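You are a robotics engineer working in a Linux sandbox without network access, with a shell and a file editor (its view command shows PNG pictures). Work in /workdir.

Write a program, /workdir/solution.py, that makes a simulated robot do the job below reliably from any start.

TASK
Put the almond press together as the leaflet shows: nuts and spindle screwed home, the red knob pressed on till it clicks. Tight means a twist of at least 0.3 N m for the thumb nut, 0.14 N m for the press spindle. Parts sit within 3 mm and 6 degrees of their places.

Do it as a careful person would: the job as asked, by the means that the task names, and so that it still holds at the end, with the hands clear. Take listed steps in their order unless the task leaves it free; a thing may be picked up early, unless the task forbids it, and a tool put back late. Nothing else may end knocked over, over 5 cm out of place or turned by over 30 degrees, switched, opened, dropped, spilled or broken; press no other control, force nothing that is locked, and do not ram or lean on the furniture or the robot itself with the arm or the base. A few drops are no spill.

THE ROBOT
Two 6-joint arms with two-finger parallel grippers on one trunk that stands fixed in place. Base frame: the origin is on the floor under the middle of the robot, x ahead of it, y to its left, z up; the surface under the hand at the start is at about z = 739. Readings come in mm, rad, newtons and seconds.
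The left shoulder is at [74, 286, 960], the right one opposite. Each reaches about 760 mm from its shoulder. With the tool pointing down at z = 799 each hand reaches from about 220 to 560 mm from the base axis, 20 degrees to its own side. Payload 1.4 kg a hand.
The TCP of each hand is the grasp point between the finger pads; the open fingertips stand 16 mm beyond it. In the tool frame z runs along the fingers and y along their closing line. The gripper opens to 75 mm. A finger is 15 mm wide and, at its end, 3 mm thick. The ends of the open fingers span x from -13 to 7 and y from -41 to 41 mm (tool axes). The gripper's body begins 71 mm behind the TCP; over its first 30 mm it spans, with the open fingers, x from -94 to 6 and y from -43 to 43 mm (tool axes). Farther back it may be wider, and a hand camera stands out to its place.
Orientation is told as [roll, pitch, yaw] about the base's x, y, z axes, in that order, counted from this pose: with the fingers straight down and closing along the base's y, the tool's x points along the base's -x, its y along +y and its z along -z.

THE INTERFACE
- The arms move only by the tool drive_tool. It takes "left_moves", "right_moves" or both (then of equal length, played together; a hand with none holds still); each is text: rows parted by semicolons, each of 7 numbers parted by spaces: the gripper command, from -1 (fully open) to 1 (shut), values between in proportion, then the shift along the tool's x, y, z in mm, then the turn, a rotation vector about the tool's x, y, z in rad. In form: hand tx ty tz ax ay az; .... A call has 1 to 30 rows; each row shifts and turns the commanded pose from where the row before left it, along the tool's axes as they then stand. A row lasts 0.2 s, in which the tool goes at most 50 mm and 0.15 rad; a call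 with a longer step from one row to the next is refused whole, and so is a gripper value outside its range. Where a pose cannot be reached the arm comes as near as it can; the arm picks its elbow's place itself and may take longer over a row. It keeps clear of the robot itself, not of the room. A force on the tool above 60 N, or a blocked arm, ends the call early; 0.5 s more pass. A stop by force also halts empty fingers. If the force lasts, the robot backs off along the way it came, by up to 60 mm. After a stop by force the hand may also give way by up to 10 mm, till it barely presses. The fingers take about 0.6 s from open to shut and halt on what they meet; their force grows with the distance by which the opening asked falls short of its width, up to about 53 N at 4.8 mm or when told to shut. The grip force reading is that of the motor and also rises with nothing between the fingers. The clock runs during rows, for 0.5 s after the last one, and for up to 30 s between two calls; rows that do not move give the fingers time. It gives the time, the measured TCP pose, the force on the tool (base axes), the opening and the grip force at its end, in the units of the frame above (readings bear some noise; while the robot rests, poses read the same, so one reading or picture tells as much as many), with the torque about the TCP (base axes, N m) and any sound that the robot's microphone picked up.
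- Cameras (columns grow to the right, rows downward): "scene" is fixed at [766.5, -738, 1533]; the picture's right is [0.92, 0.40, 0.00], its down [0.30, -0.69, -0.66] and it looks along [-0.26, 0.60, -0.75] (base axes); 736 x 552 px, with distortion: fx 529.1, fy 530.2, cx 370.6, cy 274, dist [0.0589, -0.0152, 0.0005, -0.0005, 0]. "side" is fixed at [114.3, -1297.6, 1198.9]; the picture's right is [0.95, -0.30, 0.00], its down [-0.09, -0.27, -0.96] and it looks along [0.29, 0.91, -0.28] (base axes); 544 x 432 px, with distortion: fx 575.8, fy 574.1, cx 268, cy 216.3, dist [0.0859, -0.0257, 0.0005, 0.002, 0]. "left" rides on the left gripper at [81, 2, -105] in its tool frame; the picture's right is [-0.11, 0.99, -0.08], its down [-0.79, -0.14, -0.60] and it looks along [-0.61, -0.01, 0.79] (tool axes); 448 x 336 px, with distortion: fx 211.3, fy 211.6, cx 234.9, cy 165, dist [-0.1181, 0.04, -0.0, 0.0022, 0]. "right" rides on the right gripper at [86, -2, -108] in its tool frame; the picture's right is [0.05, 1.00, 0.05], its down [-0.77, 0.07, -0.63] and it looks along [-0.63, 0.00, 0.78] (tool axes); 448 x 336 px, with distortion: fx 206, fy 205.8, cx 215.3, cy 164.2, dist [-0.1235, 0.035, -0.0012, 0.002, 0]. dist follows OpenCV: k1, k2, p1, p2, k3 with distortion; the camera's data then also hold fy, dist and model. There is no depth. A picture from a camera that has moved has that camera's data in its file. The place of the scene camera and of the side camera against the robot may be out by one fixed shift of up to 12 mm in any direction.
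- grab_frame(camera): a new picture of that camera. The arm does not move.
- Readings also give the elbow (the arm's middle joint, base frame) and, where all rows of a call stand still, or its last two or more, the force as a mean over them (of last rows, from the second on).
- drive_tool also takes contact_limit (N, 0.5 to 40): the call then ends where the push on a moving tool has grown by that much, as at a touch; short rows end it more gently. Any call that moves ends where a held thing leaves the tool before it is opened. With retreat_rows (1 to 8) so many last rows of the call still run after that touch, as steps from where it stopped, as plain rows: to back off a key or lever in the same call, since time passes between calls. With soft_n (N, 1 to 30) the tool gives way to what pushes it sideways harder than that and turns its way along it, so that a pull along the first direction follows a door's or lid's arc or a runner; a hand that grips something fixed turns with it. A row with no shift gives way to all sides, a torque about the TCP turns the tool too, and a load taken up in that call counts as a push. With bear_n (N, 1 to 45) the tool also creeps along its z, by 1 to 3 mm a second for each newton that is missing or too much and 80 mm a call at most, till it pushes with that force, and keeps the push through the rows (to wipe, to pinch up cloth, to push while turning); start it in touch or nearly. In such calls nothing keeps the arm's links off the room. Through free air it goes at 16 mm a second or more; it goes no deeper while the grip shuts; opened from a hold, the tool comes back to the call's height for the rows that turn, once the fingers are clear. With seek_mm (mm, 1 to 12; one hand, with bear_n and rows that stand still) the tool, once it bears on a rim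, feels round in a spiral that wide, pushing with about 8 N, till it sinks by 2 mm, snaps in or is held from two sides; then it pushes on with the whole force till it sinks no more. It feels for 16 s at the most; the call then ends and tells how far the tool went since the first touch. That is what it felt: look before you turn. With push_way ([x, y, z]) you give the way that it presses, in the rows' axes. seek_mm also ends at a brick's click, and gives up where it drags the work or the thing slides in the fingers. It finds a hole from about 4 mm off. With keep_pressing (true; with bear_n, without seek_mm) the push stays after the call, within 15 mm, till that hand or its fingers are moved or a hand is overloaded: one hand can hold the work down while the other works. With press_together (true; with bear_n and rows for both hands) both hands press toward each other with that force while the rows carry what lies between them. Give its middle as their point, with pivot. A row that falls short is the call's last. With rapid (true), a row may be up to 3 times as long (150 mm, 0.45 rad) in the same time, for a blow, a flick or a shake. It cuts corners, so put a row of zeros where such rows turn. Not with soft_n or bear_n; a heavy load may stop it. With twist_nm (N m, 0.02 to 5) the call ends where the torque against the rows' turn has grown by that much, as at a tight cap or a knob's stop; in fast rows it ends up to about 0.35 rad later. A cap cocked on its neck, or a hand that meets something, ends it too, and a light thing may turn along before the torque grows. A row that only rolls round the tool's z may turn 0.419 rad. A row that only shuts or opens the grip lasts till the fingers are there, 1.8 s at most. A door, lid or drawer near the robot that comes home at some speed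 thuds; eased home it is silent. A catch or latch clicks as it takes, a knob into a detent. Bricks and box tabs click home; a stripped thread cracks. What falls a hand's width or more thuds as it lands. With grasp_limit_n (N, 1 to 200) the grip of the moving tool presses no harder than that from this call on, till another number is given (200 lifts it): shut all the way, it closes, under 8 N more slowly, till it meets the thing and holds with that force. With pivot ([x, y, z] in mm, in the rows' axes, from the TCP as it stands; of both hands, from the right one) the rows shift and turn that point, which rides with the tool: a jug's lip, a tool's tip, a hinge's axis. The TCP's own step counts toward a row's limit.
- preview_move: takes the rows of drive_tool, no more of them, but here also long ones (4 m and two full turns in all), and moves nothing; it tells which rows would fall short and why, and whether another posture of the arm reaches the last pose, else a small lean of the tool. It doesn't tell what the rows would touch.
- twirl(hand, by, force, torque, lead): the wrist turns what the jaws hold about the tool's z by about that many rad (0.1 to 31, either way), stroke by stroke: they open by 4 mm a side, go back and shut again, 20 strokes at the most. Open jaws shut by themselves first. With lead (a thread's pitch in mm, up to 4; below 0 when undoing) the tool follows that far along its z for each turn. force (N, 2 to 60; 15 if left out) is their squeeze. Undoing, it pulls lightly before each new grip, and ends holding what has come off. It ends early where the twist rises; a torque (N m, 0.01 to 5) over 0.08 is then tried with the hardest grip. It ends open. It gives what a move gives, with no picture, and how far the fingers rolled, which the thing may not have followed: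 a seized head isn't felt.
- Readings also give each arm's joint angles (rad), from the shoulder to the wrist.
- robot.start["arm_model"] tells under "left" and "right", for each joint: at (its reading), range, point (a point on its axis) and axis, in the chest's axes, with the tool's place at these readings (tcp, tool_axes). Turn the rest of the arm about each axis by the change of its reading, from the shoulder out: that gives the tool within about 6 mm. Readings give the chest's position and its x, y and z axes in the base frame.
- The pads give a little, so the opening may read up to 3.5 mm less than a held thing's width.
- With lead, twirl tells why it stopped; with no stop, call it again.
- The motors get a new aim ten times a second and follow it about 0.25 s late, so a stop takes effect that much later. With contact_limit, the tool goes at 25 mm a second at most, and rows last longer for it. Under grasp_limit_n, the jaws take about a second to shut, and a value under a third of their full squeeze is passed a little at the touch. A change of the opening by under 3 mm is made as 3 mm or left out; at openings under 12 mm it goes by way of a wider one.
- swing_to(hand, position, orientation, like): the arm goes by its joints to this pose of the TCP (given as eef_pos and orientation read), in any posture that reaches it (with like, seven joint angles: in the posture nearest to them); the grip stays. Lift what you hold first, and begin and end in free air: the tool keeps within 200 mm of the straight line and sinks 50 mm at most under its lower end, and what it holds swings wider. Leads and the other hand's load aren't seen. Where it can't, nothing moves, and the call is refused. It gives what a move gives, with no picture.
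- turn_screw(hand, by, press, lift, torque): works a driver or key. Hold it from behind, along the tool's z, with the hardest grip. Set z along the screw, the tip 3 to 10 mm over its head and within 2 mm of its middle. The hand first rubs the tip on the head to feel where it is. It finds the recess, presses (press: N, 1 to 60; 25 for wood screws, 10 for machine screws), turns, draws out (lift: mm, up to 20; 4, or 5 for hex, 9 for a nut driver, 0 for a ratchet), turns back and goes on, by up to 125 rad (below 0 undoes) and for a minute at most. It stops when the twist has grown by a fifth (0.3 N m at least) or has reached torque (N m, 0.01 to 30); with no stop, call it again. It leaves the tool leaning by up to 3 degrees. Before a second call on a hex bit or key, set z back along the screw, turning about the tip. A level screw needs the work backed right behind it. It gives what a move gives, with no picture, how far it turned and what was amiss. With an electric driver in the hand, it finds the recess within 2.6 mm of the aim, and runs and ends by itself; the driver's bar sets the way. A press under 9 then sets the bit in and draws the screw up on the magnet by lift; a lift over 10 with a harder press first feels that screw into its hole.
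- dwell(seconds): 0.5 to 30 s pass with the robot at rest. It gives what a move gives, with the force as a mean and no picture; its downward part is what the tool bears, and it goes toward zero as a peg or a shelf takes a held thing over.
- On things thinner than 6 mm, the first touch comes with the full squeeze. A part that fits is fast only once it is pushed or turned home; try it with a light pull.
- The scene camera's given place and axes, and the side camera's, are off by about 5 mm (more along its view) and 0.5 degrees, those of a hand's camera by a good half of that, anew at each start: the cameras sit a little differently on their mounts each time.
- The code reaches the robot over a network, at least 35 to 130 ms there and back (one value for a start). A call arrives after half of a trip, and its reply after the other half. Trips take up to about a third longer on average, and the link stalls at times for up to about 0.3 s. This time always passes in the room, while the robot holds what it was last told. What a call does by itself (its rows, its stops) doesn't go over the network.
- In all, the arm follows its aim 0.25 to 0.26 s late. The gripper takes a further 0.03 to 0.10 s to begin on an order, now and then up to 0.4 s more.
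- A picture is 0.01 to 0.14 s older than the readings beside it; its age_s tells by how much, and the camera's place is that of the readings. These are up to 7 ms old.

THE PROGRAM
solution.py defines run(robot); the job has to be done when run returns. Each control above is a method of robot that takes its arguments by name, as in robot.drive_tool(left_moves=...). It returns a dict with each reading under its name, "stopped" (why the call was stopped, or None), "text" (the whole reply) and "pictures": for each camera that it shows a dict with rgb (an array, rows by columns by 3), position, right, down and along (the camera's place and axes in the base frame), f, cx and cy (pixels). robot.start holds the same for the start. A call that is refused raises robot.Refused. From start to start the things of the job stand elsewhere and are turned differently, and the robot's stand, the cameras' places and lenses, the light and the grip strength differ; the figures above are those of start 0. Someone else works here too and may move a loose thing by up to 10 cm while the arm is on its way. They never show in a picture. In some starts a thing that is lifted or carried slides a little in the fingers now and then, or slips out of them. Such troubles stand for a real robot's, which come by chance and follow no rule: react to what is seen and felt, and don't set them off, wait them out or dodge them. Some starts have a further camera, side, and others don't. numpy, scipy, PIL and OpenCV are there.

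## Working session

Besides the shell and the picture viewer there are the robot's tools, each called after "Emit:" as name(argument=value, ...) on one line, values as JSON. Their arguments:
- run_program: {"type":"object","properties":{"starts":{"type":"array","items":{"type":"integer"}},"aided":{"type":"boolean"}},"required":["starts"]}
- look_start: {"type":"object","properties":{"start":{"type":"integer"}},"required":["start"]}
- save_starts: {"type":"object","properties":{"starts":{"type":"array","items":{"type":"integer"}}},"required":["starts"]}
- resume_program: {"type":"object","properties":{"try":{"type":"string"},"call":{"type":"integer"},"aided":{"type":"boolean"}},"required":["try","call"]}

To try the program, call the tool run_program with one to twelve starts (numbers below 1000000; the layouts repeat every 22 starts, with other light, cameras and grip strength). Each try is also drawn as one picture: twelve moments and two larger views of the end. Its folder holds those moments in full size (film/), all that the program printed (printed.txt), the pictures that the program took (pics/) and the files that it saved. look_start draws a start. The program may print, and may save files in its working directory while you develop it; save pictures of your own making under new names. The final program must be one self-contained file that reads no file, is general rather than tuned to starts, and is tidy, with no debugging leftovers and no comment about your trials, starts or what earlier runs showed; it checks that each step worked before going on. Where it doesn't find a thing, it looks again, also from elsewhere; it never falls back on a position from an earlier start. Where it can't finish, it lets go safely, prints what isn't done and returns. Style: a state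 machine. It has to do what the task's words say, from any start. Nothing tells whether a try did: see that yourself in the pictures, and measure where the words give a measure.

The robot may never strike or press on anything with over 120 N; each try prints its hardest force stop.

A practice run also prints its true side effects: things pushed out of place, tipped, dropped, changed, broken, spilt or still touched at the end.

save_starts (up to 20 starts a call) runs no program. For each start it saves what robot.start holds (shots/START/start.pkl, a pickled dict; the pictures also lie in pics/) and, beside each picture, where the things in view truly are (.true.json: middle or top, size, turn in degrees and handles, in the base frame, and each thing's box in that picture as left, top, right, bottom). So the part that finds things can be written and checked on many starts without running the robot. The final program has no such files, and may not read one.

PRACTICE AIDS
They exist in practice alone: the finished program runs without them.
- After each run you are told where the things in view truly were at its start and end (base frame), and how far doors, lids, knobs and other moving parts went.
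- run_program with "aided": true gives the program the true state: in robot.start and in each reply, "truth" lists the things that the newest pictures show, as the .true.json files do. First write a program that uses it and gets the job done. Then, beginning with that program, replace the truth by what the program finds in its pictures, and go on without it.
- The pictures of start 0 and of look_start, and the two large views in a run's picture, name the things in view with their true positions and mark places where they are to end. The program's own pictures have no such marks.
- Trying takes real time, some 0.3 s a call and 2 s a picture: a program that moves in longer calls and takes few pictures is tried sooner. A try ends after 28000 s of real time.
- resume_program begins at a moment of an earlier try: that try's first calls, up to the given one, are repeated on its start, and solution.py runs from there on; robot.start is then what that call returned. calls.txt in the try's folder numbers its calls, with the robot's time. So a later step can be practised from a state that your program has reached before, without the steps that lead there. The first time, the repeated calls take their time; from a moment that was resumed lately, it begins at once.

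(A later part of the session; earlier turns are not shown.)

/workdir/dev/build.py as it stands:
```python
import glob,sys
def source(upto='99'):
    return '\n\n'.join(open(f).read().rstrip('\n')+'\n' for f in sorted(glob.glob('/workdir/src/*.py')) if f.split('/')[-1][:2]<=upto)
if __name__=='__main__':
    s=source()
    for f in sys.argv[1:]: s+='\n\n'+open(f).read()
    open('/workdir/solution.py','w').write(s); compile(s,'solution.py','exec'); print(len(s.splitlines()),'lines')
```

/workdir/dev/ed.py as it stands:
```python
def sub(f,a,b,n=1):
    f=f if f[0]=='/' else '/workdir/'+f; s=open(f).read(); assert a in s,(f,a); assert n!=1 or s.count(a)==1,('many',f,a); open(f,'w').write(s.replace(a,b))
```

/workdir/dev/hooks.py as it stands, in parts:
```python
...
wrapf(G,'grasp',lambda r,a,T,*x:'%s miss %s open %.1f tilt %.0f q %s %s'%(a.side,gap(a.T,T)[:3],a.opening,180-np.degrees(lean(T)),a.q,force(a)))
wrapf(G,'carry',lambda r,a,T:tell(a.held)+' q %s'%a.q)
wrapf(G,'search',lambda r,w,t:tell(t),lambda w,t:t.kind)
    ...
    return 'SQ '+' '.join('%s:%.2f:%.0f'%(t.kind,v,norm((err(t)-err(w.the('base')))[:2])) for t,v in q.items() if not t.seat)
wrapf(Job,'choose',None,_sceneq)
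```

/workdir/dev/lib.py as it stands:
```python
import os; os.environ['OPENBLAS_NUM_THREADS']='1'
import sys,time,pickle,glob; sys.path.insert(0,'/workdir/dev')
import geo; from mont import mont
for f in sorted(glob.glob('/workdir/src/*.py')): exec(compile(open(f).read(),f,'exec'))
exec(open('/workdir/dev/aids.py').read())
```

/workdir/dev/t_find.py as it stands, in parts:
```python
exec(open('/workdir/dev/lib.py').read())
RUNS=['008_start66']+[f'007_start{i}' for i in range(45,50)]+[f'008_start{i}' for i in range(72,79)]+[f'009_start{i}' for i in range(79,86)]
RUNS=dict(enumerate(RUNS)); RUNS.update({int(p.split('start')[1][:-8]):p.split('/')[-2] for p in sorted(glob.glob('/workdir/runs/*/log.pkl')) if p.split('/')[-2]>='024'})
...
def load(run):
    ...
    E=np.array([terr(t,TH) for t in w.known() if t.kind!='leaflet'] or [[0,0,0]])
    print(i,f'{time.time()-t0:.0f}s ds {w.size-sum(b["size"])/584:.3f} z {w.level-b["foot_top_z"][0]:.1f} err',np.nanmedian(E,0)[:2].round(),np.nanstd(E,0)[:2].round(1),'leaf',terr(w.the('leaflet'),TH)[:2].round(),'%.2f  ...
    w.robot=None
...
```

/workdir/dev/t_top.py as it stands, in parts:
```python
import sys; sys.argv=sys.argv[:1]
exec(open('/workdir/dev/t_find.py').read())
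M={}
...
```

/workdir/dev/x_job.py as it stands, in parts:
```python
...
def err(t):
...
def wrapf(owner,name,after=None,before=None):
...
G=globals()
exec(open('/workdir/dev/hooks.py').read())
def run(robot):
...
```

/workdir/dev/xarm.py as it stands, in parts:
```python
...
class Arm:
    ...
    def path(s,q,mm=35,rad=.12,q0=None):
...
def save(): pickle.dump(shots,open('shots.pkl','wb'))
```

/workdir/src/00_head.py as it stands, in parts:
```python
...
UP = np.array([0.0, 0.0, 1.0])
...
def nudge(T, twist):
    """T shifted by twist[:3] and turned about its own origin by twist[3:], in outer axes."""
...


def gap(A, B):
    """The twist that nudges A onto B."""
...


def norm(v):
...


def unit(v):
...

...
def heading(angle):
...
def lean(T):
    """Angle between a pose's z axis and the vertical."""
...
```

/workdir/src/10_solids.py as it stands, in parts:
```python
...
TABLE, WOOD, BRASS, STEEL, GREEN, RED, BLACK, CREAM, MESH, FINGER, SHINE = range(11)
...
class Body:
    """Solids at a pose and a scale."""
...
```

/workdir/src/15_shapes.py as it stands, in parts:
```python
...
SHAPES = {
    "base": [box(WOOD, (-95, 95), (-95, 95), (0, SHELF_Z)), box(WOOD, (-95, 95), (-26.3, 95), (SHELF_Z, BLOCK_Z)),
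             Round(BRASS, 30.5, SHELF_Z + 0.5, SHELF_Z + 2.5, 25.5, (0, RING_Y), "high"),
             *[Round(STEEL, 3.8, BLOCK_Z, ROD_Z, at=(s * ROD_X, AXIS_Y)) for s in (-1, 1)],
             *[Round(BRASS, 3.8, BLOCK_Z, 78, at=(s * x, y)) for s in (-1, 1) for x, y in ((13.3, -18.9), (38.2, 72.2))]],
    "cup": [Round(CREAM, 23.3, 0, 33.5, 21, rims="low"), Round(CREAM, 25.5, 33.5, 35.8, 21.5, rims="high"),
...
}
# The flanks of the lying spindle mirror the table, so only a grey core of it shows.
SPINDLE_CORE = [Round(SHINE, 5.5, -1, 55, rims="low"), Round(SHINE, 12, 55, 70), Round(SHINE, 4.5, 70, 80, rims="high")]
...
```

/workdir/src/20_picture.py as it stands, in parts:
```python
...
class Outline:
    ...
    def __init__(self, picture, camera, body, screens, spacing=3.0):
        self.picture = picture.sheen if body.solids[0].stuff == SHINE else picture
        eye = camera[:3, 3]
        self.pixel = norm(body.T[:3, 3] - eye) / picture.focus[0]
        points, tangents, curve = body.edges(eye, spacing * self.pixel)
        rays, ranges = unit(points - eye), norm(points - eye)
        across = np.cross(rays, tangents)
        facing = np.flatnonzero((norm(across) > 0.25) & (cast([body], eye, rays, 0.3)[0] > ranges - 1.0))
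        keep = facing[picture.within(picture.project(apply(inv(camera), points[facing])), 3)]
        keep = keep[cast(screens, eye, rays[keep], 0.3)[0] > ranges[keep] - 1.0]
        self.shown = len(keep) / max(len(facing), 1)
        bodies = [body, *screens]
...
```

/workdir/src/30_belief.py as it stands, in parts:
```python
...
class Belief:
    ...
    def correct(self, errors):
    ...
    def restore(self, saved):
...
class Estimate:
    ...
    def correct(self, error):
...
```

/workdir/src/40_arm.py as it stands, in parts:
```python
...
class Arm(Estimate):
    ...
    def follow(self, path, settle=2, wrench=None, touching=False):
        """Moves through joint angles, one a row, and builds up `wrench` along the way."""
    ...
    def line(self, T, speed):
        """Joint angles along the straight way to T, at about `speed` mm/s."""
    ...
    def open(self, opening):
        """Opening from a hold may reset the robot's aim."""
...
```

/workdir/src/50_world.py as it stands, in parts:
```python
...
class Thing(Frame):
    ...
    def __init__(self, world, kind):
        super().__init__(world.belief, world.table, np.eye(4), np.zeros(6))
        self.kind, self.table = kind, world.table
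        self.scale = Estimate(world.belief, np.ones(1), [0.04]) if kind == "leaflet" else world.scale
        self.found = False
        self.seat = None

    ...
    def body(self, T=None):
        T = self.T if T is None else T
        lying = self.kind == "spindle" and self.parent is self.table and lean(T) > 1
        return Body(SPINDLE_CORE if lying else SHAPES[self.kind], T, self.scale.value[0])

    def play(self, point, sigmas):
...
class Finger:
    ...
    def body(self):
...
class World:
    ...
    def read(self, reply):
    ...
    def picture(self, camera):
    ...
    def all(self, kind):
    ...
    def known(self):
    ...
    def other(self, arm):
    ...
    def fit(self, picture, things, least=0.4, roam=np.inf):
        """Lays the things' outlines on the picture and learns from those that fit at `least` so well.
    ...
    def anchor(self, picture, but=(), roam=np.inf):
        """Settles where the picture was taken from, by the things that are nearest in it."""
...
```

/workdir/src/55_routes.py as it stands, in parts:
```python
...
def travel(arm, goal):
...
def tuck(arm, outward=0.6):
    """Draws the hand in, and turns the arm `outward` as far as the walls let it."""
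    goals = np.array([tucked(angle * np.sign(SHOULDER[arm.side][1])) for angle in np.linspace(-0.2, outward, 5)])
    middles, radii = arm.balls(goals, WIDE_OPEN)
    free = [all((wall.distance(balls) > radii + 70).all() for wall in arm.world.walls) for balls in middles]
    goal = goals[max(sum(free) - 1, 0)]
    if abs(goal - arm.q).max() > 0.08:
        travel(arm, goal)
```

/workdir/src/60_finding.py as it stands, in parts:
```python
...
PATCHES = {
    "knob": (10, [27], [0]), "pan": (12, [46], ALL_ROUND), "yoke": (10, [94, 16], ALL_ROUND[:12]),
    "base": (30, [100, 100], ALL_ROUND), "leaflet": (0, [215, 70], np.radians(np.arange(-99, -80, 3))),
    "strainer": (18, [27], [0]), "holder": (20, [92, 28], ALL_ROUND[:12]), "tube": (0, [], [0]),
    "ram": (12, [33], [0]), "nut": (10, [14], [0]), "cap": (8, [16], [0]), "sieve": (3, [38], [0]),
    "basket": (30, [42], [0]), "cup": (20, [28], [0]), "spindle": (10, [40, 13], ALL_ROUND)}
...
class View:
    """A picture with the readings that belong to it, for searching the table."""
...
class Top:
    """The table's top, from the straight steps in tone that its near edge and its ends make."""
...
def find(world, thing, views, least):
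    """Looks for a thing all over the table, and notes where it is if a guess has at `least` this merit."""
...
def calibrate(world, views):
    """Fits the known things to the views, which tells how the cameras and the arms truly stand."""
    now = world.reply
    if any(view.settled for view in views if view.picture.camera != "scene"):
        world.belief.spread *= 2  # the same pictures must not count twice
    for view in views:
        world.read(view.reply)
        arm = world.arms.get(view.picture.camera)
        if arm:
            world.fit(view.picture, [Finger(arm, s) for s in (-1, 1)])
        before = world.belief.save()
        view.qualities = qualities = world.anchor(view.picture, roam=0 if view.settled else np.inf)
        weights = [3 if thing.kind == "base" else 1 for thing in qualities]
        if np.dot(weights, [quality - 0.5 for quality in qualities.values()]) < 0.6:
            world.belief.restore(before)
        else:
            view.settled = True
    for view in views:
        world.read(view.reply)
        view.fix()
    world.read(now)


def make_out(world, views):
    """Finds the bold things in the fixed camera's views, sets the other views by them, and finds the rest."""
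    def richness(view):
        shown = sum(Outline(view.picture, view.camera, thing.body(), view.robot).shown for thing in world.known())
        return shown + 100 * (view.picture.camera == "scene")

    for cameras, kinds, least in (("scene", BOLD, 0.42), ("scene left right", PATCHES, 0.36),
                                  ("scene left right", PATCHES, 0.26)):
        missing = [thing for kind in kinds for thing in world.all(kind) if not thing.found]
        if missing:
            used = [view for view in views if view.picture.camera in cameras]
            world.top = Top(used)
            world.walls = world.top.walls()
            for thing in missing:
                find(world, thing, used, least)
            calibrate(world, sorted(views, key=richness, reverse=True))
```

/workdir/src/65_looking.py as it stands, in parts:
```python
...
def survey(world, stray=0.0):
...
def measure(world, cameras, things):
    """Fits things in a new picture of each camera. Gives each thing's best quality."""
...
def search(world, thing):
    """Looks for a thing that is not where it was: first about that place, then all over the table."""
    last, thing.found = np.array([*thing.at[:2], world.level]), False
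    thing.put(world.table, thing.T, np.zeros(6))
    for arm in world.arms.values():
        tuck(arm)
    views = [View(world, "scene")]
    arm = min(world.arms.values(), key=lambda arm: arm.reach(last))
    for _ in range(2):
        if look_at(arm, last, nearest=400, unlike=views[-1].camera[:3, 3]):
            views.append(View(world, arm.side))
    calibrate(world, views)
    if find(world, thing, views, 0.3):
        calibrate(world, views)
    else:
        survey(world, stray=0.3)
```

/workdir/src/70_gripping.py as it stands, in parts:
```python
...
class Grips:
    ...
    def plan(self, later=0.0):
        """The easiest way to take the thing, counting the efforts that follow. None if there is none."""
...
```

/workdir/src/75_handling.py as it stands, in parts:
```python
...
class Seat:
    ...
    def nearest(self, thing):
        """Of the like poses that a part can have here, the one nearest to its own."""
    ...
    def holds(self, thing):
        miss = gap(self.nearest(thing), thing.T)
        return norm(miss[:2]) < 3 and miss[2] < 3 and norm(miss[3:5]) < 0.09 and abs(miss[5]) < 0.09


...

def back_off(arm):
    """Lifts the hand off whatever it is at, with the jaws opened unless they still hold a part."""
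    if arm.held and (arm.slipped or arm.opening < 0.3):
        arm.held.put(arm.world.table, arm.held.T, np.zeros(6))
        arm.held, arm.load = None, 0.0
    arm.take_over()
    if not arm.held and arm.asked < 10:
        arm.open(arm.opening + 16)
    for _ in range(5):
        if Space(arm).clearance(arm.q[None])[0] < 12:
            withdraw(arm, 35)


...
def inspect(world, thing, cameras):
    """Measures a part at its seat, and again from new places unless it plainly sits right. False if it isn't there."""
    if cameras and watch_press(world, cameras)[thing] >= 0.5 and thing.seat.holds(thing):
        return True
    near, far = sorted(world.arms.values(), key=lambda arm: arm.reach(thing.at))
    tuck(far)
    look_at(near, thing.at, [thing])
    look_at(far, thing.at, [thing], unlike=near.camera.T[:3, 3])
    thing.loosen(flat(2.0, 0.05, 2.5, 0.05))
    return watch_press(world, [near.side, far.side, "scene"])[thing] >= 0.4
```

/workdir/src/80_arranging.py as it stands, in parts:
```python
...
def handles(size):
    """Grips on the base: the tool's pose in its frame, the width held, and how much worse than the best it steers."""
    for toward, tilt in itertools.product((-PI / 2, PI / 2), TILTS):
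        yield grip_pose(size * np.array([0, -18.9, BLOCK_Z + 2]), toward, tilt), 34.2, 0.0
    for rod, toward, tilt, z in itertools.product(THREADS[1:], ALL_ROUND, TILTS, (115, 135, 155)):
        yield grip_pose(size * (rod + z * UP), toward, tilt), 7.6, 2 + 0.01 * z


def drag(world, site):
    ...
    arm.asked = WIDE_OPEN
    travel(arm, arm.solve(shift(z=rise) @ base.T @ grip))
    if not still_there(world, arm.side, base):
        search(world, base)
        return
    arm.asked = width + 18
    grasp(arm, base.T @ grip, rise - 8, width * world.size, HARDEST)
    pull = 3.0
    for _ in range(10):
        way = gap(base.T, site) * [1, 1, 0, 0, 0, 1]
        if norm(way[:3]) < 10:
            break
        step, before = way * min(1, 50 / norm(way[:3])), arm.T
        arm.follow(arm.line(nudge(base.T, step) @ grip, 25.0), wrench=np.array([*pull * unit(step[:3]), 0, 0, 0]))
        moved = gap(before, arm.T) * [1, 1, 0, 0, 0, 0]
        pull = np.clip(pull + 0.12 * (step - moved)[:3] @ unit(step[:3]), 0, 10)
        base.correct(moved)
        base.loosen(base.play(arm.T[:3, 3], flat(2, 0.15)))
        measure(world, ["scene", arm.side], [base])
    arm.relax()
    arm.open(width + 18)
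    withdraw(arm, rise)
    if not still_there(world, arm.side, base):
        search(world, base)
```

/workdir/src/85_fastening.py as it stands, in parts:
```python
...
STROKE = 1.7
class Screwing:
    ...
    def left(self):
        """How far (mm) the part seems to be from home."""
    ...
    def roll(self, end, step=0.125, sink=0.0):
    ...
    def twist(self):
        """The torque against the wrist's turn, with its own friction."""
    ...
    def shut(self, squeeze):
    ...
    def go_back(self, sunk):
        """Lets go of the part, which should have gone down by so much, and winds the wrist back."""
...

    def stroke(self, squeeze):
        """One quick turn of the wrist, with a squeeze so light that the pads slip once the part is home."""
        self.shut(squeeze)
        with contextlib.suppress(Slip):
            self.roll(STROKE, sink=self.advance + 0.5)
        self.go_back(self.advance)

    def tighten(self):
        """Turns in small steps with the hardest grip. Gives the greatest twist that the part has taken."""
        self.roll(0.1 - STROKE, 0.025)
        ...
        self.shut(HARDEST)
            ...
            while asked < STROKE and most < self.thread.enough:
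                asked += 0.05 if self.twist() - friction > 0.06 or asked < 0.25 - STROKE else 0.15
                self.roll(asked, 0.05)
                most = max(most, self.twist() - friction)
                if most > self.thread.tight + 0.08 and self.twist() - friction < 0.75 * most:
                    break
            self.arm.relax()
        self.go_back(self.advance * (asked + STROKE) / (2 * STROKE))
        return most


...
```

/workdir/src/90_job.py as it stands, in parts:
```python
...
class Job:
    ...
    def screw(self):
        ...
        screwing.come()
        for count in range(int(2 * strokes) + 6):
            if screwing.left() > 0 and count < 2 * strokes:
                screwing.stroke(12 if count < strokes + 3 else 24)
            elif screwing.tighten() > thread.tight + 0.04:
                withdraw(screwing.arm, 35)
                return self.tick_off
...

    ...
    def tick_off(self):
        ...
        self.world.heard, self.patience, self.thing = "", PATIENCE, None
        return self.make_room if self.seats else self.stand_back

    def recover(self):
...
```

View /workdir/v/a.png

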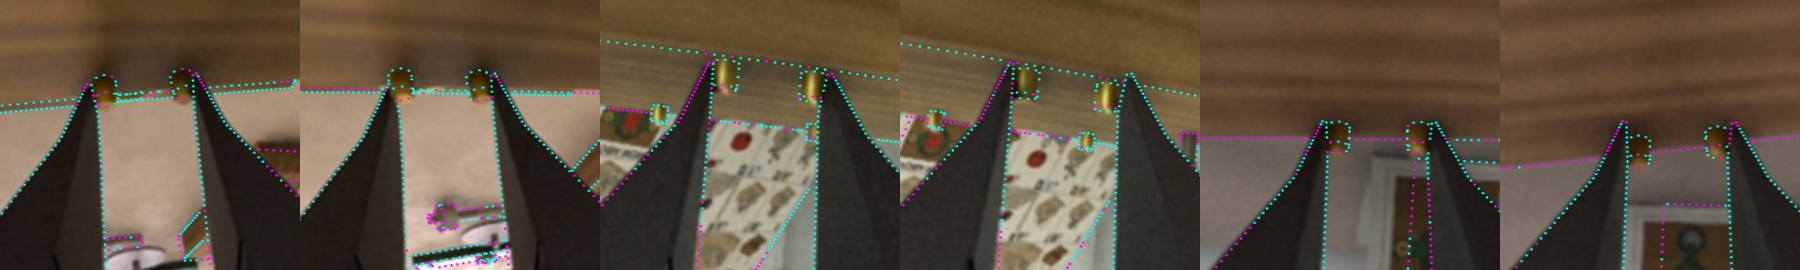

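```bash
cd /workdir; python3 - <<'EOF'
import re,glob,collections,numpy as np
G=collections.defaultdict(list); B=[]
for f in glob.glob('/workdir/runs/023*/dev.log'):
    for l in open(f):
        if 'SQ ' in l:
            for k,q,e in re.findall(r'(\w+):([\d.]+):(\d+)',l):
                (G[k].append(float(q)) if int(e)<15 else B.append((k,float(q))))
print({k:np.percentile(v,[0,10,50]).round(2).tolist() for k,v in G.items()}); print(B)
import sys; sys.path.insert(0,'/workdir/dev')
from ed import sub
sub('src/50_world.py','''        T = self.T if T is None else T
        lying = self.kind == "spindle" and self.parent is self.table and lean(T) > 1
        return Body(SPINDLE_CORE if lying else SHAPES[self.kind], T, self.scale.value[0])
''','''        return Body(SHAPES[self.kind], self.T if T is None else T, self.scale.value[0])
''')
sub('src/50_world.py',"self.kind, self.table = kind, world.table","self.kind = kind")
sub('src/20_picture.py','''        self.picture = picture.sheen if body.solids[0].stuff == SHINE else picture
        eye = camera[:3, 3]
''','''        self.picture, eye = picture, camera[:3, 3]
        if body.solids is SHAPES["spindle"] and lean(body.T) > 1 and norm(body.middle - eye) > 250:
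            self.picture, body = picture.sheen, Body(SPINDLE_CORE, body.T, body.scale)
''')
sub('src/15_shapes.py',"so only a grey core of it shows.","so from afar only a grey core of it shows.")
f='src/80_arranging.py'
sub(f,"BLOCK_Z + 2]","BLOCK_Z + 0.7]")
sub(f,'''    for _ in range(10):
        way = gap(base.T, site) * [1, 1, 0, 0, 0, 1]
        if norm(way[:3]) < 10:
            break
        step, before = way * min(1, 50 / norm(way[:3])), arm.T
        arm.follow(arm.line(nudge(base.T, step) @ grip, 25.0), wrench=np.array([*pull * unit(step[:3]), 0, 0, 0]))
        moved = gap(before, arm.T) * [1, 1, 0, 0, 0, 0]
        pull = np.clip(pull + 0.12 * (step - moved)[:3] @ unit(step[:3]), 0, 10)
''','''    for length in (20, 30, *[55] * 9):
        way = gap(base.T, site) * [1, 1, 0, 0, 0, 1]
        if norm(way[:3]) < 10:
            break
        step, before = np.array([*way[:3] * min(1, length / norm(way[:3])), 0, 0, np.clip(way[5], -0.15, 0.15)]), arm.T
        arm.follow(arm.line(nudge(base.T, step) @ grip, 30.0), wrench=np.array([*pull * unit(step[:3]) - 2 * UP, 0, 0, 0]))
        moved = gap(before, arm.T) * [1, 1, 0, 0, 0, 0]
        pull = np.clip(pull + 0.13 * (step - moved)[:3] @ unit(step[:3]), 0, 15)
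''')
sub(f,'''measure(world, ["scene", arm.side], [base])''','''measure(world, ["scene"], [base])''')
f='src/75_handling.py'
sub(f,'''        miss = gap(self.nearest(thing), thing.T)
        return norm(miss[:2]) < 3 and miss[2] < 3 and norm(miss[3:5]) < 0.09 and abs(miss[5]) < 0.09
''','''        """Whether a part sits right. One that has sunk into a deep seat is centred by it, whatever it seems."""
        miss = gap(self.nearest(thing), thing.T)
        return norm(miss[:2]) < min(self.depth, 8) and miss[2] < 3 and norm(miss[3:5]) < 0.09 and abs(miss[5]) < 0.09
''')
sub('src/55_routes.py','''    if abs(goal - arm.q).max() > 0.08:
        travel(arm, goal)
''','''    if abs(goal - arm.q).max() > 0.08:
        travel(arm, goal)


def make_way(arm):
    """Gets the other arm out of this one's way, if need be after this one has got out of the other's."""
    try:
        tuck(arm.world.other(arm))
    except Trouble:
        tuck(arm)
        tuck(arm.world.other(arm))
''')
for f in ('80_arranging','82_raking','85_fastening','90_job'):
    f='/workdir/src/%s.py'%f; s=open(f).read()
    s=re.sub(r'tuck\((?:self\.)?world\.other\(([\w.]+)\)\)',r'make_way(\1)',s); open(f,'w').write(s)
sub('src/75_handling.py',"    tuck(far)\n","    make_way(near)\n")
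sub('src/65_looking.py','''        tuck(arm)
    views = [View(world, "scene")]''','''        make_way(arm)
    views = [View(world, "scene")]''')
sub('src/90_job.py','''                back_off(arm)
                tuck(arm)''','''                back_off(arm)
                make_way(self.world.other(arm))''')
f='src/85_fastening.py'
sub(f,'''    def stroke(self, squeeze):
        """One quick turn of the wrist, with a squeeze so light that the pads slip once the part is home."""
        self.shut(squeeze)
        with contextlib.suppress(Slip):
            self.roll(STROKE, sink=self.advance + 0.5)
        self.go_back(self.advance)
''','''    def stroke(self):
        """One quick turn of the wrist, with a squeeze so light that the pads slip once the part is home."""
        self.shut(14)
        with contextlib.suppress(Slip):
            self.roll(STROKE, sink=self.advance + 0.5)
        self.go_back(self.advance)
''')
sub(f,'''                asked += 0.05 if self.twist() - friction > 0.06 or asked < 0.25 - STROKE else 0.15
                self.roll(asked, 0.05)
                most = max(most, self.twist() - friction)
                if most > self.thread.tight + 0.08 and self.twist() - friction < 0.75 * most:
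                    break
''','''                asked += 0.035 if self.twist() - friction > 0.06 or asked < 0.25 - STROKE else 0.12
                self.roll(asked, 0.05)
                most = max(most, self.twist() - friction)
''')
sub('src/90_job.py','''        for count in range(int(2 * strokes) + 6):
            if screwing.left() > 0 and count < 2 * strokes:
                screwing.stroke(12 if count < strokes + 3 else 24)
            elif screwing.tighten() > thread.tight + 0.04:
''','''        for count in range(int(1.5 * strokes) + 4):
            if screwing.left() > (0.3 if count < strokes - 1 else 1.5) and count < 1.5 * strokes:
                screwing.stroke()
            elif screwing.tighten() > thread.tight + 0.06 and screwing.left() < 2.5:
''')
sub('dev/hooks.py',"wrapf(G,'carry'","wrapf(Arm,'move',lambda r,a,T,**k:gap(a.T,T)*[1,1,1,57,57,57])\nwrapf(G,'carry'")
EOF
sed -i "s/|SQ \\\\|/|SQ \\\\|< move\\\\|/" dev/l.sh; grep -c "< move" dev/l.sh
```

```text
{'base': [0.7, 0.75, 0.86], 'nut': [0.57, 0.72, 0.92], 'yoke': [0.77, 0.79, 0.91], 'spindle': [0.39, 0.57, 0.65], 'tube': [0.2, 0.59, 0.96], 'holder': [0.43, 0.69, 0.93], 'cup': [0.72, 0.74, 0.86], 'ram': [0.77, 0.9, 0.95], 'pan': [0.82, 0.84, 0.97], 'cap': [1.0, 1.0, 1.0], 'basket': [0.5, 0.74, 0.8], 'knob': [0.87, 0.98, 1.0], 'sieve': [0.93, 0.98, 1.0], 'strainer': [0.64, 0.64, 0.7]}
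[]
1
```

```bash
cd /workdir; python3 - <<'EOF'
import sys; sys.path.insert(0,'/workdir/dev')
from ed import sub
f='src/60_finding.py'
sub(f,'''    """Fits the known things to the views, which tells how the cameras and the arms truly stand."""
    now = world.reply
''','''    """Fits the known things to the views, which tells how the cameras and the arms truly stand.

    Returns each thing's qualities of fit.
    """
    now, record = world.reply, collections.defaultdict(list)
''')
sub(f,"view.qualities = qualities =","qualities =")
sub(f,'''            view.settled = True
''','''            view.settled = True
            for thing, quality in qualities.items():
                record[thing].append(quality)
''')
sub(f,'''    world.read(now)
''','''    world.read(now)
    return record


def weed(world, views):
    """Forgets the loose things that the views do not bear out."""
    for thing, qualities in calibrate(world, views).items():
        if thing.parent is world.table and np.mean(qualities) < 0.33:
            thing.found = False


def missing(world, kinds=tuple(PATCHES)):
    return [thing for kind in kinds for thing in world.all(kind) if not thing.found]
''')
sub(f,'''        missing = [thing for kind in kinds for thing in world.all(kind) if not thing.found]
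        if missing:
''','''        if missing(world, kinds):
''')
sub(f,"for thing in missing:","for thing in missing(world, kinds):")
sub(f,"            calibrate(world, sorted(","            weed(world, sorted(")
sub('dev/t_find.py',"'Qmin %.2f'%min(np.mean(list(v.qualities.values()) or [0]) for v in V),","")
EOF
cat > dev/t_weed.py <<'EOF'
import sys; A=sys.argv[1:]; sys.argv=sys.argv[:1]
exec(open('/workdir/dev/t_find.py').read())
good=collections.defaultdict(list); bad=collections.defaultdict(list)
for i in map(int,A):
    w,V,TH=load(RUNS[i]); make_out(w,V)
    for t,q in calibrate(w,V).items(): good[t.kind].append(np.mean(q))
    sv=w.belief.save(); K=w.known()
    for k in range(3):
        w.belief.restore(sv); some=[t for t in K[k::3] if t.kind!='base']
        for t in some: t.correct(np.array([*45*heading(w.rng.uniform(0,7)),0,0,0]))
        for t,q in calibrate(w,V).items():
            if t in some: bad[t.kind].append(np.mean(q))
print(' '.join('%s %.2f/%.2f'%(k,min(good[k]),max(bad[k]+[0])) for k in good))
EOF
python3 dev/t_weed.py 94 7 15 13 & python3 dev/t_weed.py 96 2 18 12; wait
```

```text
base 0.79/0.00 nut 0.74/0.05 yoke 0.79/0.31 cap 0.97/0.05 tube 0.69/0.26 holder 0.92/0.52 knob 0.99/0.07 strainer 0.80/0.27 basket 0.66/0.30 pan 0.89/0.27 ram 0.95/0.26 cup 0.78/0.41 sieve 0.96/0.21 spindle 0.47/0.10
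base 0.79/0.00 knob 0.95/0.07 yoke 0.80/0.32 tube 0.77/0.25 holder 0.85/0.20 cap 1.00/0.00 spindle 0.48/0.28 sieve 0.86/0.24 nut 0.76/0.10 pan 0.91/0.27 cup 0.69/0.32 ram 0.91/0.15 basket 0.74/0.34 strainer 0.81/0.23
```

```bash
cd /workdir; python3 - <<'EOF'
import sys; sys.path.insert(0,'/workdir/dev')
from ed import sub
f='src/60_finding.py'
sub(f,"< 0.33:","< 0.36:")
sub(f,'''            used = [view for view in views if view.picture.camera in cameras]
            world.top = Top(used)
''','''            world.top = Top([view for view in views if view.picture.camera != "side"])
''')
sub(f,"find(world, thing, used, least)","find(world, thing, [view for view in views if view.picture.camera in cameras], least)")
f='src/65_looking.py'
sub(f,'''    calibrate(world, views)
    if find(world, thing, views, 0.3):
        calibrate(world, views)
    else:
        survey(world, stray=0.3)
''','''    weed(world, views)
    for lost in missing(world):
        find(world, lost, views, 0.3)
    weed(world, views)
    if missing(world):
        survey(world, stray=0.3)


def glance(world):
    """Looks for any loose thing that the fixed camera no longer shows where it was."""
    qualities = world.anchor(world.picture("scene"))
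    doubtful = [thing for thing, quality in qualities.items() if quality < 0.28 and thing.parent is world.table]
    if doubtful:
        search(world, doubtful[0])
''')
sub('src/90_job.py','''        make_way(self.plan.arm)
        self.failures = 0
''','''        make_way(self.plan.arm)
        self.failures = 0
''')
sub('src/90_job.py','''        return self.make_room if self.seats else self.stand_back
''','''        return self.glance_round if self.seats else self.stand_back

    def glance_round(self):
        glance(self.world)
        return self.make_room
''')
sub('dev/hooks.py',"wrapf(Job,'choose',None,_sceneq)\n","wrapf(G,'weed',lambda r,w,v:'missing %s wrong %s'%([t.kind for t in missing(w)],[t.kind for t in w.known() if norm(err(t)[:2])>25]))\n")
EOF
python3 dev/build.py dev/x_job.py
```

```text
2582 lines
```

Emit:
run_program(starts=[91,95,104,107], aided=true)

```text
start 91: the program ran to its end; ended at 82 s after 33 calls; force stops 0; side effects: none; picture: runs/025_start91/film.png
truly, at the start (base frame, mm): press base middle [553.0, -73.0, 845.0], turned -110.0 degrees; catch cup middle [381.0, -169.0, 766.0], turned -98.0 degrees; cup strainer middle [326.0, -81.0, 760.0], turned -78.0 degrees; drip pan middle [467.0, 136.0, 759.0], turned 99.0 degrees; sieve plate middle [411.0, -385.0, 758.0], turned 162.0 degrees; pulp basket middle [618.0, 158.0, 776.0], turned 115.0 degrees; press ram middle [502.0, 267.0, 780.0], turned -46.0 degrees; thrust cap middle [308.0, -347.0, 755.0], turned -19.0 degrees; press yoke middle [676.0, -281.0, 758.0], turned -97.0 degrees; spacer tube middle [530.0, -224.0, 802.0], turned -154.0 degrees; spacer tube middle [516.0, -283.0, 802.0], turned 45.0 degrees; press spindle middle [289.0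, -298.0, 759.0], turned 129.0 degrees; press knob middle [443.0, 442.0, 756.0], turned 80.0 degrees; thumb nut middle [383.0, -9.0, 756.0], turned 142.0 degrees; thumb nut middle [289.0, -199.0, 756.0], turned -12.0 degrees; spindle holder middle [516.0, -283.0, 762.0], turned -103.0 degrees
truly, at the end (base frame, mm): press base middle [553.0, -73.0, 845.0], turned -110.0 degrees; catch cup middle [381.0, -169.0, 766.0], turned -98.0 degrees; cup strainer middle [326.0, -81.0, 760.0], turned -78.0 degrees; drip pan middle [467.0, 136.0, 759.0], turned 99.0 degrees; sieve plate middle [411.0, -385.0, 758.0], turned 162.0 degrees; pulp basket middle [618.0, 158.0, 776.0], turned 115.0 degrees; press ram middle [502.0, 267.0, 780.0], turned -46.0 degrees; thrust cap middle [308.0, -347.0, 755.0], turned -19.0 degrees; press yoke middle [676.0, -281.0, 758.0], turned -97.0 degrees; spacer tube middle [530.0, -224.0, 802.0], turned -154.0 degrees; spacer tube middle [516.0, -283.0, 802.0], turned 45.0 degrees; press spindle middle [289.0, -298.0, 759.0], turned 129.0 degrees; press knob middle [443.0, 442.0, 756.0], turned 80.0 degrees; thumb nut middle [383.0, -9.0, 756.0], turned 142.0 degrees; thumb nut middle [289.0, -199.0, 756.0], turned -12.0 degrees; spindle holder middle [516.0, -283.0, 762.0], turned -103.0 degrees
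st):
  File "solution.py", line 2574, in run
    if D.n and not os.path.exists(path): Pk(open(path,'wb')).dump((job,D.lastn,D.truth))
                                            ~~~~^^^^^^^^^^^
FileNotFoundError: [Errno 2] No such file or directory: '/workdir/ck/59.1_286_301_1055_281_-300_1052.pkl'

start 95: the program ran to its end; ended at 82 s after 33 calls; force stops 0; side effects: none; picture: runs/025_start95/film.png
truly, at the start (base frame, mm): press base middle [422.0, -145.0, 843.0], turned -152.0 degrees; catch cup middle [316.0, 21.0, 758.0], turned 145.0 degrees; cup strainer middle [301.0, 95.0, 752.0], turned 62.0 degrees; drip pan middle [461.0, 81.0, 751.0], turned -180.0 degrees; sieve plate middle [235.0, 239.0, 750.0], turned -132.0 degrees; pulp basket middle [585.0, 23.0, 769.0], turned -44.0 degrees; press ram middle [426.0, 276.0, 773.0], turned -153.0 degrees; thrust cap middle [412.0, -545.0, 746.0], turned 127.0 degrees; press yoke middle [392.0, -416.0, 750.0], turned -154.0 degrees; spacer tube middle [596.0, -303.0, 797.0], turned -83.0 degrees; spacer tube middle [585.0, -367.0, 797.0], turned 131.0 degrees; press spindle middle [709.0, -237.0, 751.0], turned 53.0 degrees; press knob middle [763.0, -310.0, 747.0], turned 25.0 degrees; thumb nut middle [265.0, -177.0, 748.0], turned -162.0 degrees; thumb nut middle [303.0, -346.0, 748.0], turned -73.0 degrees; spindle holder middle [585.0, -367.0, 754.0], turned -100.0 degrees
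truly, at the end (base frame, mm): press base middle [422.0, -145.0, 843.0], turned -152.0 degrees; catch cup middle [316.0, 21.0, 758.0], turned 145.0 degrees; cup strainer middle [301.0, 95.0, 752.0], turned 62.0 degrees; drip pan middle [461.0, 81.0, 751.0], turned -180.0 degrees; sieve plate middle [235.0, 239.0, 750.0], turned -132.0 degrees; pulp basket middle [585.0, 23.0, 769.0], turned -44.0 degrees; press ram middle [426.0, 276.0, 773.0], turned -153.0 degrees; thrust cap middle [412.0, -545.0, 746.0], turned 127.0 degrees; press yoke middle [392.0, -416.0, 750.0], turned -154.0 degrees; spacer tube middle [596.0, -303.0, 797.0], turned -83.0 degrees; spacer tube middle [585.0, -367.0, 797.0], turned 131.0 degrees; press spindle middle [709.0, -237.0, 751.0], turned 53.0 degrees; press knob middle [763.0, -310.0, 747.0], turned 25.0 degrees; thumb nut middle [265.0, -177.0, 748.0], turned -162.0 degrees; thumb nut middle [303.0, -346.0, 748.0], turned -73.0 degrees; spindle holder middle [585.0, -367.0, 754.0], turned -100.0 degrees
st):
  File "solution.py", line 2574, in run
    if D.n and not os.path.exists(path): Pk(open(path,'wb')).dump((job,D.lastn,D.truth))
                                            ~~~~^^^^^^^^^^^
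FileNotFoundError: [Errno 2] No such file or directory: '/workdir/ck/57.8_285_301_1053_281_-303_1053.pkl'

start 104: the program ran to its end; ended at 78 s after 33 calls; force stops 0; side effects: none; picture: runs/025_start104/film.png
truly, at the start (base frame, mm): press base middle [533.0, -104.0, 843.0], turned -76.0 degrees; catch cup middle [339.0, -213.0, 762.0], turned -146.0 degrees; cup strainer middle [701.0, -493.0, 756.0], turned -57.0 degrees; drip pan middle [591.0, 132.0, 755.0], turned 168.0 degrees; sieve plate middle [429.0, -580.0, 754.0], turned 39.0 degrees; pulp basket middle [502.0, 282.0, 773.0], turned 153.0 degrees; press ram middle [340.0, -86.0, 776.0], turned -36.0 degrees; thrust cap middle [532.0, -548.0, 751.0], turned -59.0 degrees; press yoke middle [425.0, -329.0, 754.0], turned 144.0 degrees; spacer tube middle [548.0, -358.0, 799.0], turned 128.0 degrees; spacer tube middle [564.0, -417.0, 799.0], turned 51.0 degrees; press spindle middle [620.0, -271.0, 755.0], turned 47.0 degrees; press knob middle [301.0, 236.0, 752.0], turned -40.0 degrees; thumb nut middle [487.0, -503.0, 752.0], turned 7.0 degrees; thumb nut middle [387.0, 19.0, 752.0], turned 125.0 degrees; spindle holder middle [564.0, -417.0, 758.0], turned -75.0 degrees
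truly, at the end (base frame, mm): press base middle [533.0, -104.0, 843.0], turned -76.0 degrees; catch cup middle [339.0, -213.0, 762.0], turned -146.0 degrees; cup strainer middle [701.0, -493.0, 756.0], turned -57.0 degrees; drip pan middle [591.0, 132.0, 755.0], turned 168.0 degrees; sieve plate middle [429.0, -580.0, 754.0], turned 39.0 degrees; pulp basket middle [502.0, 282.0, 773.0], turned 153.0 degrees; press ram middle [340.0, -86.0, 776.0], turned -36.0 degrees; thrust cap middle [532.0, -548.0, 751.0], turned -59.0 degrees; press yoke middle [425.0, -329.0, 754.0], turned 144.0 degrees; spacer tube middle [548.0, -358.0, 799.0], turned 128.0 degrees; spacer tube middle [564.0, -417.0, 799.0], turned 51.0 degrees; press spindle middle [620.0, -271.0, 755.0], turned 47.0 degrees; press knob middle [301.0, 236.0, 752.0], turned -40.0 degrees; thumb nut middle [487.0, -503.0, 752.0], turned 7.0 degrees; thumb nut middle [387.0, 19.0, 752.0], turned 125.0 degrees; spindle holder middle [564.0, -417.0, 758.0], turned -75.0 degrees
st):
  File "solution.py", line 2574, in run
    if D.n and not os.path.exists(path): Pk(open(path,'wb')).dump((job,D.lastn,D.truth))
                                            ~~~~^^^^^^^^^^^
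FileNotFoundError: [Errno 2] No such file or directory: '/workdir/ck/59.5_286_300_1056_286_-302_1058.pkl'

start 107: the program ran to its end; ended at 81 s after 33 calls; force stops 0; side effects: none; picture: runs/025_start107/film.png
truly, at the start (base frame, mm): press base middle [554.0, 201.0, 842.0], turned -152.0 degrees; catch cup middle [220.0, 524.0, 762.0], turned 169.0 degrees; cup strainer middle [366.0, -254.0, 757.0], turned -105.0 degrees; drip pan middle [479.0, 436.0, 756.0], turned 145.0 degrees; sieve plate middle [352.0, 518.0, 754.0], turned -66.0 degrees; pulp basket middle [460.0, 658.0, 772.0], turned -73.0 degrees; press ram middle [382.0, 366.0, 776.0], turned 111.0 degrees; thrust cap middle [333.0, -65.0, 751.0], turned 154.0 degrees; press yoke middle [348.0, 64.0, 754.0], turned 117.0 degrees; spacer tube middle [543.0, 7.0, 798.0], turned -178.0 degrees; spacer tube middle [537.0, -53.0, 798.0], turned 19.0 degrees; press spindle middle [735.0, 26.0, 755.0], turned 59.0 degrees; press knob middle [348.0, 675.0, 752.0], turned -131.0 degrees; thumb nut middle [489.0, -294.0, 752.0], turned -127.0 degrees; thumb nut middle [395.0, -106.0, 752.0], turned -123.0 degrees; spindle holder middle [537.0, -53.0, 758.0], turned -96.0 degrees
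truly, at the end (base frame, mm): press base middle [554.0, 201.0, 842.0], turned -152.0 degrees; catch cup middle [220.0, 524.0, 762.0], turned 169.0 degrees; cup strainer middle [366.0, -254.0, 757.0], turned -105.0 degrees; drip pan middle [479.0, 436.0, 756.0], turned 145.0 degrees; sieve plate middle [352.0, 518.0, 754.0], turned -66.0 degrees; pulp basket middle [460.0, 658.0, 772.0], turned -73.0 degrees; press ram middle [382.0, 366.0, 776.0], turned 111.0 degrees; thrust cap middle [333.0, -65.0, 751.0], turned 154.0 degrees; press yoke middle [348.0, 64.0, 754.0], turned 117.0 degrees; spacer tube middle [543.0, 7.0, 798.0], turned -178.0 degrees; spacer tube middle [537.0, -53.0, 798.0], turned 19.0 degrees; press spindle middle [735.0, 26.0, 755.0], turned 59.0 degrees; press knob middle [348.0, 675.0, 752.0], turned -131.0 degrees; thumb nut middle [489.0, -294.0, 752.0], turned -127.0 degrees; thumb nut middle [395.0, -106.0, 752.0], turned -123.0 degrees
st):
  File "solution.py", line 2574, in run
    if D.n and not os.path.exists(path): Pk(open(path,'wb')).dump((job,D.lastn,D.truth))
                                            ~~~~^^^^^^^^^^^
FileNotFoundError: [Errno 2] No such file or directory: '/workdir/ck/61.9_287_300_1053_283_-300_1053.pkl'
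```

```bash
cd /workdir; mkdir -p ck; touch ck/.keep; (python3 dev/t_find.py 91 95 & python3 dev/t_find.py 104 107; wait) | sed -E 's/err .*leaf \[/[/; s/top .*//'
```

```text
91 17s ds 0.006 z -2.6 [nan nan] 1.00 0.39 missing [] wrong [] 
104 18s ds 0.005 z -4.9 [nan nan] 0.92 0.52 missing [] wrong [] 
107 18s ds 0.007 z -2.3 [nan nan] 0.94 0.52 missing [] wrong [] 
95 23s ds 0.003 z -3.4 [nan nan] 0.92 0.56 missing [] wrong [] 
```

Emit:
run_program(starts=[91,95,104,107], aided=true)

```text
start 91: the program ran to its end; ended at 2154 s after 1005 calls; force stops 0; side effects: none; picture: runs/026_start91/film.png
truly, at the start (base frame, mm): press base middle [553.0, -73.0, 845.0], turned -110.0 degrees; catch cup middle [381.0, -169.0, 766.0], turned -98.0 degrees; cup strainer middle [326.0, -81.0, 760.0], turned -78.0 degrees; drip pan middle [467.0, 136.0, 759.0], turned 99.0 degrees; sieve plate middle [411.0, -385.0, 758.0], turned 162.0 degrees; pulp basket middle [618.0, 158.0, 776.0], turned 115.0 degrees; press ram middle [502.0, 267.0, 780.0], turned -46.0 degrees; thrust cap middle [308.0, -347.0, 755.0], turned -19.0 degrees; press yoke middle [676.0, -281.0, 758.0], turned -97.0 degrees; spacer tube middle [530.0, -224.0, 802.0], turned -154.0 degrees; spacer tube middle [516.0, -283.0, 802.0], turned 45.0 degrees; press spindle middle [289.0, -298.0, 759.0], turned 129.0 degrees; press knob middle [443.0, 442.0, 756.0], turned 80.0 degrees; thumb nut middle [383.0, -9.0, 756.0], turned 142.0 degrees; thumb nut middle [289.0, -199.0, 756.0], turned -12.0 degrees; spindle holder middle [516.0, -283.0, 762.0], turned -103.0 degrees
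truly, at the end (base frame, mm): press base middle [365.0, 144.0, 845.0], turned -143.0 degrees; catch cup middle [329.0, 191.0, 786.0], turned -92.0 degrees; cup strainer middle [329.0, 191.0, 801.0], turned -50.0 degrees; drip pan middle [372.0, 134.0, 829.0], turned -141.0 degrees; sieve plate middle [383.0, 120.0, 831.0], turned -90.0 degrees; pulp basket middle [383.0, 120.0, 854.0], turned 131.0 degrees; press ram middle [382.0, 120.0, 858.0], turned -79.0 degrees; thrust cap middle [382.0, 120.0, 888.0], turned 99.0 degrees; press yoke middle [385.0, 119.0, 926.0], turned -143.0 degrees; spacer tube middle [443.0, 163.0, 867.0], turned -93.0 degrees; spacer tube middle [327.0, 75.0, 867.0], turned 95.0 degrees; press spindle middle [385.0, 119.0, 936.0], turned -180.0 degrees; press knob middle [385.0, 119.0, 972.0], turned 28.0 degrees; thumb nut middle [327.0, 74.0, 937.0], turned -65.0 degrees; thumb nut middle [442.0, 163.0, 937.0], turned -166.0 degrees; spindle holder middle [516.0, -283.0, 762.0], turned -103.0 degrees

start 95: the program ran to its end; ended at 509 s after 304 calls; force stops 0; side effects: none; picture: runs/026_start95/film.png
truly, at the start (base frame, mm): press base middle [422.0, -145.0, 843.0], turned -152.0 degrees; catch cup middle [316.0, 21.0, 758.0], turned 145.0 degrees; cup strainer middle [301.0, 95.0, 752.0], turned 62.0 degrees; drip pan middle [461.0, 81.0, 751.0], turned -180.0 degrees; sieve plate middle [235.0, 239.0, 750.0], turned -132.0 degrees; pulp basket middle [585.0, 23.0, 769.0], turned -44.0 degrees; press ram middle [426.0, 276.0, 773.0], turned -153.0 degrees; thrust cap middle [412.0, -545.0, 746.0], turned 127.0 degrees; press yoke middle [392.0, -416.0, 750.0], turned -154.0 degrees;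 spacer tube middle [596.0, -303.0, 797.0], turned -83.0 degrees; spacer tube middle [585.0, -367.0, 797.0], turned 131.0 degrees; press spindle middle [709.0, -237.0, 751.0], turned 53.0 degrees; press knob middle [763.0, -310.0, 747.0], turned 25.0 degrees; thumb nut middle [265.0, -177.0, 748.0], turned -162.0 degrees; thumb nut middle [303.0, -346.0, 748.0], turned -73.0 degrees; spindle holder middle [585.0, -367.0, 754.0], turned -100.0 degrees
truly, at the end (base frame, mm): press base middle [365.0, -121.0, 843.0], turned -147.0 degrees; catch cup middle [330.0, -69.0, 780.0], turned 147.0 degrees; cup strainer middle [331.0, -69.0, 796.0], turned 54.0 degrees; drip pan middle [374.0, -135.0, 826.0], turned -147.0 degrees; sieve plate middle [235.0, 239.0, 750.0], turned -132.0 degrees; pulp basket middle [585.0, 23.0, 769.0], turned -44.0 degrees; press ram middle [426.0, 276.0, 773.0], turned -153.0 degrees; thrust cap middle [412.0, -545.0, 746.0], turned 127.0 degrees; press yoke middle [392.0, -416.0, 750.0], turned -154.0 degrees; spacer tube middle [596.0, -303.0, 797.0], turned -83.0 degrees; spacer tube middle [585.0, -367.0, 797.0], turned 131.0 degrees; press spindle middle [709.0, -237.0, 751.0], turned 53.0 degrees; press knob middle [763.0, -310.0, 747.0], turned 25.0 degrees; thumb nut middle [476.0, 160.0, 748.0], turned -110.0 degrees; thumb nut middle [303.0, -346.0, 748.0], turned -73.0 degrees
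Not fitted: sieve, basket, ram, cap, tube, tube, yoke, nut, nut, spindle, knob. Last trouble: swing_to was refused: it found no way there; nothing moved.

start 104: the program ran to its end; ended at 1773 s after 816 calls; force stops 0; side effects: none; picture: runs/026_start104/film.png
truly, at the start (base frame, mm): press base middle [533.0, -104.0, 843.0], turned -76.0 degrees; catch cup middle [339.0, -213.0, 762.0], turned -146.0 degrees; cup strainer middle [701.0, -493.0, 756.0], turned -57.0 degrees; drip pan middle [591.0, 132.0, 755.0], turned 168.0 degrees; sieve plate middle [429.0, -580.0, 754.0], turned 39.0 degrees; pulp basket middle [502.0, 282.0, 773.0], turned 153.0 degrees; press ram middle [340.0, -86.0, 776.0], turned -36.0 degrees; thrust cap middle [532.0, -548.0, 751.0], turned -59.0 degrees; press yoke middle [425.0, -329.0, 754.0], turned 144.0 degrees; spacer tube middle [548.0, -358.0, 799.0], turned 128.0 degrees; spacer tube middle [564.0, -417.0, 799.0], turned 51.0 degrees; press spindle middle [620.0, -271.0, 755.0], turned 47.0 degrees; press knob middle [301.0, 236.0, 752.0], turned -40.0 degrees; thumb nut middle [487.0, -503.0, 752.0], turned 7.0 degrees; thumb nut middle [387.0, 19.0, 752.0], turned 125.0 degrees; spindle holder middle [564.0, -417.0, 758.0], turned -75.0 degrees
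truly, at the end (base frame, mm): press base middle [366.0, -138.0, 843.0], turned -74.0 degrees; catch cup middle [308.0, -155.0, 783.0], turned -111.0 degrees; cup strainer middle [749.0, -514.0, 761.0], turned -55.0 degrees; drip pan middle [591.0, 132.0, 755.0], turned 168.0 degrees; sieve plate middle [429.0, -580.0, 754.0], turned 39.0 degrees; pulp basket middle [502.0, 282.0, 773.0], turned 153.0 degrees; press ram middle [421.0, 132.0, 776.0], turned -7.0 degrees; thrust cap middle [532.0, -548.0, 751.0], turned -59.0 degrees; press yoke middle [425.0, -329.0, 754.0], turned 144.0 degrees; spacer tube middle [548.0, -358.0, 799.0], turned 128.0 degrees; spacer tube middle [564.0, -417.0, 799.0], turned 51.0 degrees; press spindle middle [620.0, -271.0, 755.0], turned 47.0 degrees; press knob middle [301.0, 236.0, 752.0], turned -40.0 degrees; thumb nut middle [487.0, -503.0, 752.0], turned 7.0 degrees; thumb nut middle [387.0, 19.0, 752.0], turned 125.0 degrees; spindle holder middle [564.0, -417.0, 758.0], turned -75.0 degrees
  return _methods._mean(a, axis=axis, dtype=dtype,
  ret = ret.dtype.type(ret / rcount)
  ret = um.true_divide(
solution.py:381: RuntimeWarning: invalid value encountered in subtract
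  jumps = abs(depth[0] - depth[1]) > 12 * self.pixel
Not fitted: strainer, pan, sieve, basket, ram, cap, tube, tube, yoke, nut, nut, spindle, knob. Last trouble: the left arm is held back.

start 107: the program ran to its end; ended at 2202 s after 1008 calls; force stops 0; side effects: none; picture: runs/026_start107/film.png
truly, at the start (base frame, mm): press base middle [554.0, 201.0, 842.0], turned -152.0 degrees; catch cup middle [220.0, 524.0, 762.0], turned 169.0 degrees; cup strainer middle [366.0, -254.0, 757.0], turned -105.0 degrees; drip pan middle [479.0, 436.0, 756.0], turned 145.0 degrees; sieve plate middle [352.0, 518.0, 754.0], turned -66.0 degrees; pulp basket middle [460.0, 658.0, 772.0], turned -73.0 degrees; press ram middle [382.0, 366.0, 776.0], turned 111.0 degrees; thrust cap middle [333.0, -65.0, 751.0], turned 154.0 degrees; press yoke middle [348.0, 64.0, 754.0], turned 117.0 degrees; spacer tube middle [543.0, 7.0, 798.0], turned -178.0 degrees; spacer tube middle [537.0, -53.0, 798.0], turned 19.0 degrees; press spindle middle [735.0, 26.0, 755.0], turned 59.0 degrees; press knob middle [348.0, 675.0, 752.0], turned -131.0 degrees; thumb nut middle [489.0, -294.0, 752.0], turned -127.0 degrees; thumb nut middle [395.0, -106.0, 752.0], turned -123.0 degrees; spindle holder middle [537.0, -53.0, 758.0], turned -96.0 degrees
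truly, at the end (base frame, mm): press base middle [363.0, 395.0, 842.0], turned -127.0 degrees; catch cup middle [317.0, 430.0, 783.0], turned -98.0 degrees; cup strainer middle [318.0, 430.0, 798.0], turned -62.0 degrees; drip pan middle [372.0, 388.0, 826.0], turned -126.0 degrees; sieve plate middle [387.0, 377.0, 828.0], turned -126.0 degrees; pulp basket middle [387.0, 377.0, 851.0], turned -82.0 degrees; press ram middle [386.0, 376.0, 855.0], turned 113.0 degrees; thrust cap middle [386.0, 375.0, 885.0], turned -132.0 degrees; press yoke middle [390.0, 375.0, 922.0], turned -127.0 degrees; spacer tube middle [434.0, 433.0, 864.0], turned -120.0 degrees; spacer tube middle [346.0, 317.0, 864.0], turned 58.0 degrees; press spindle middle [390.0, 375.0, 933.0], turned -44.0 degrees; press knob middle [390.0, 375.0, 969.0], turned -148.0 degrees; thumb nut middle [346.0, 317.0, 934.0], turned -107.0 degrees; thumb nut middle [433.0, 433.0, 934.0], turned -121.0 degrees
```

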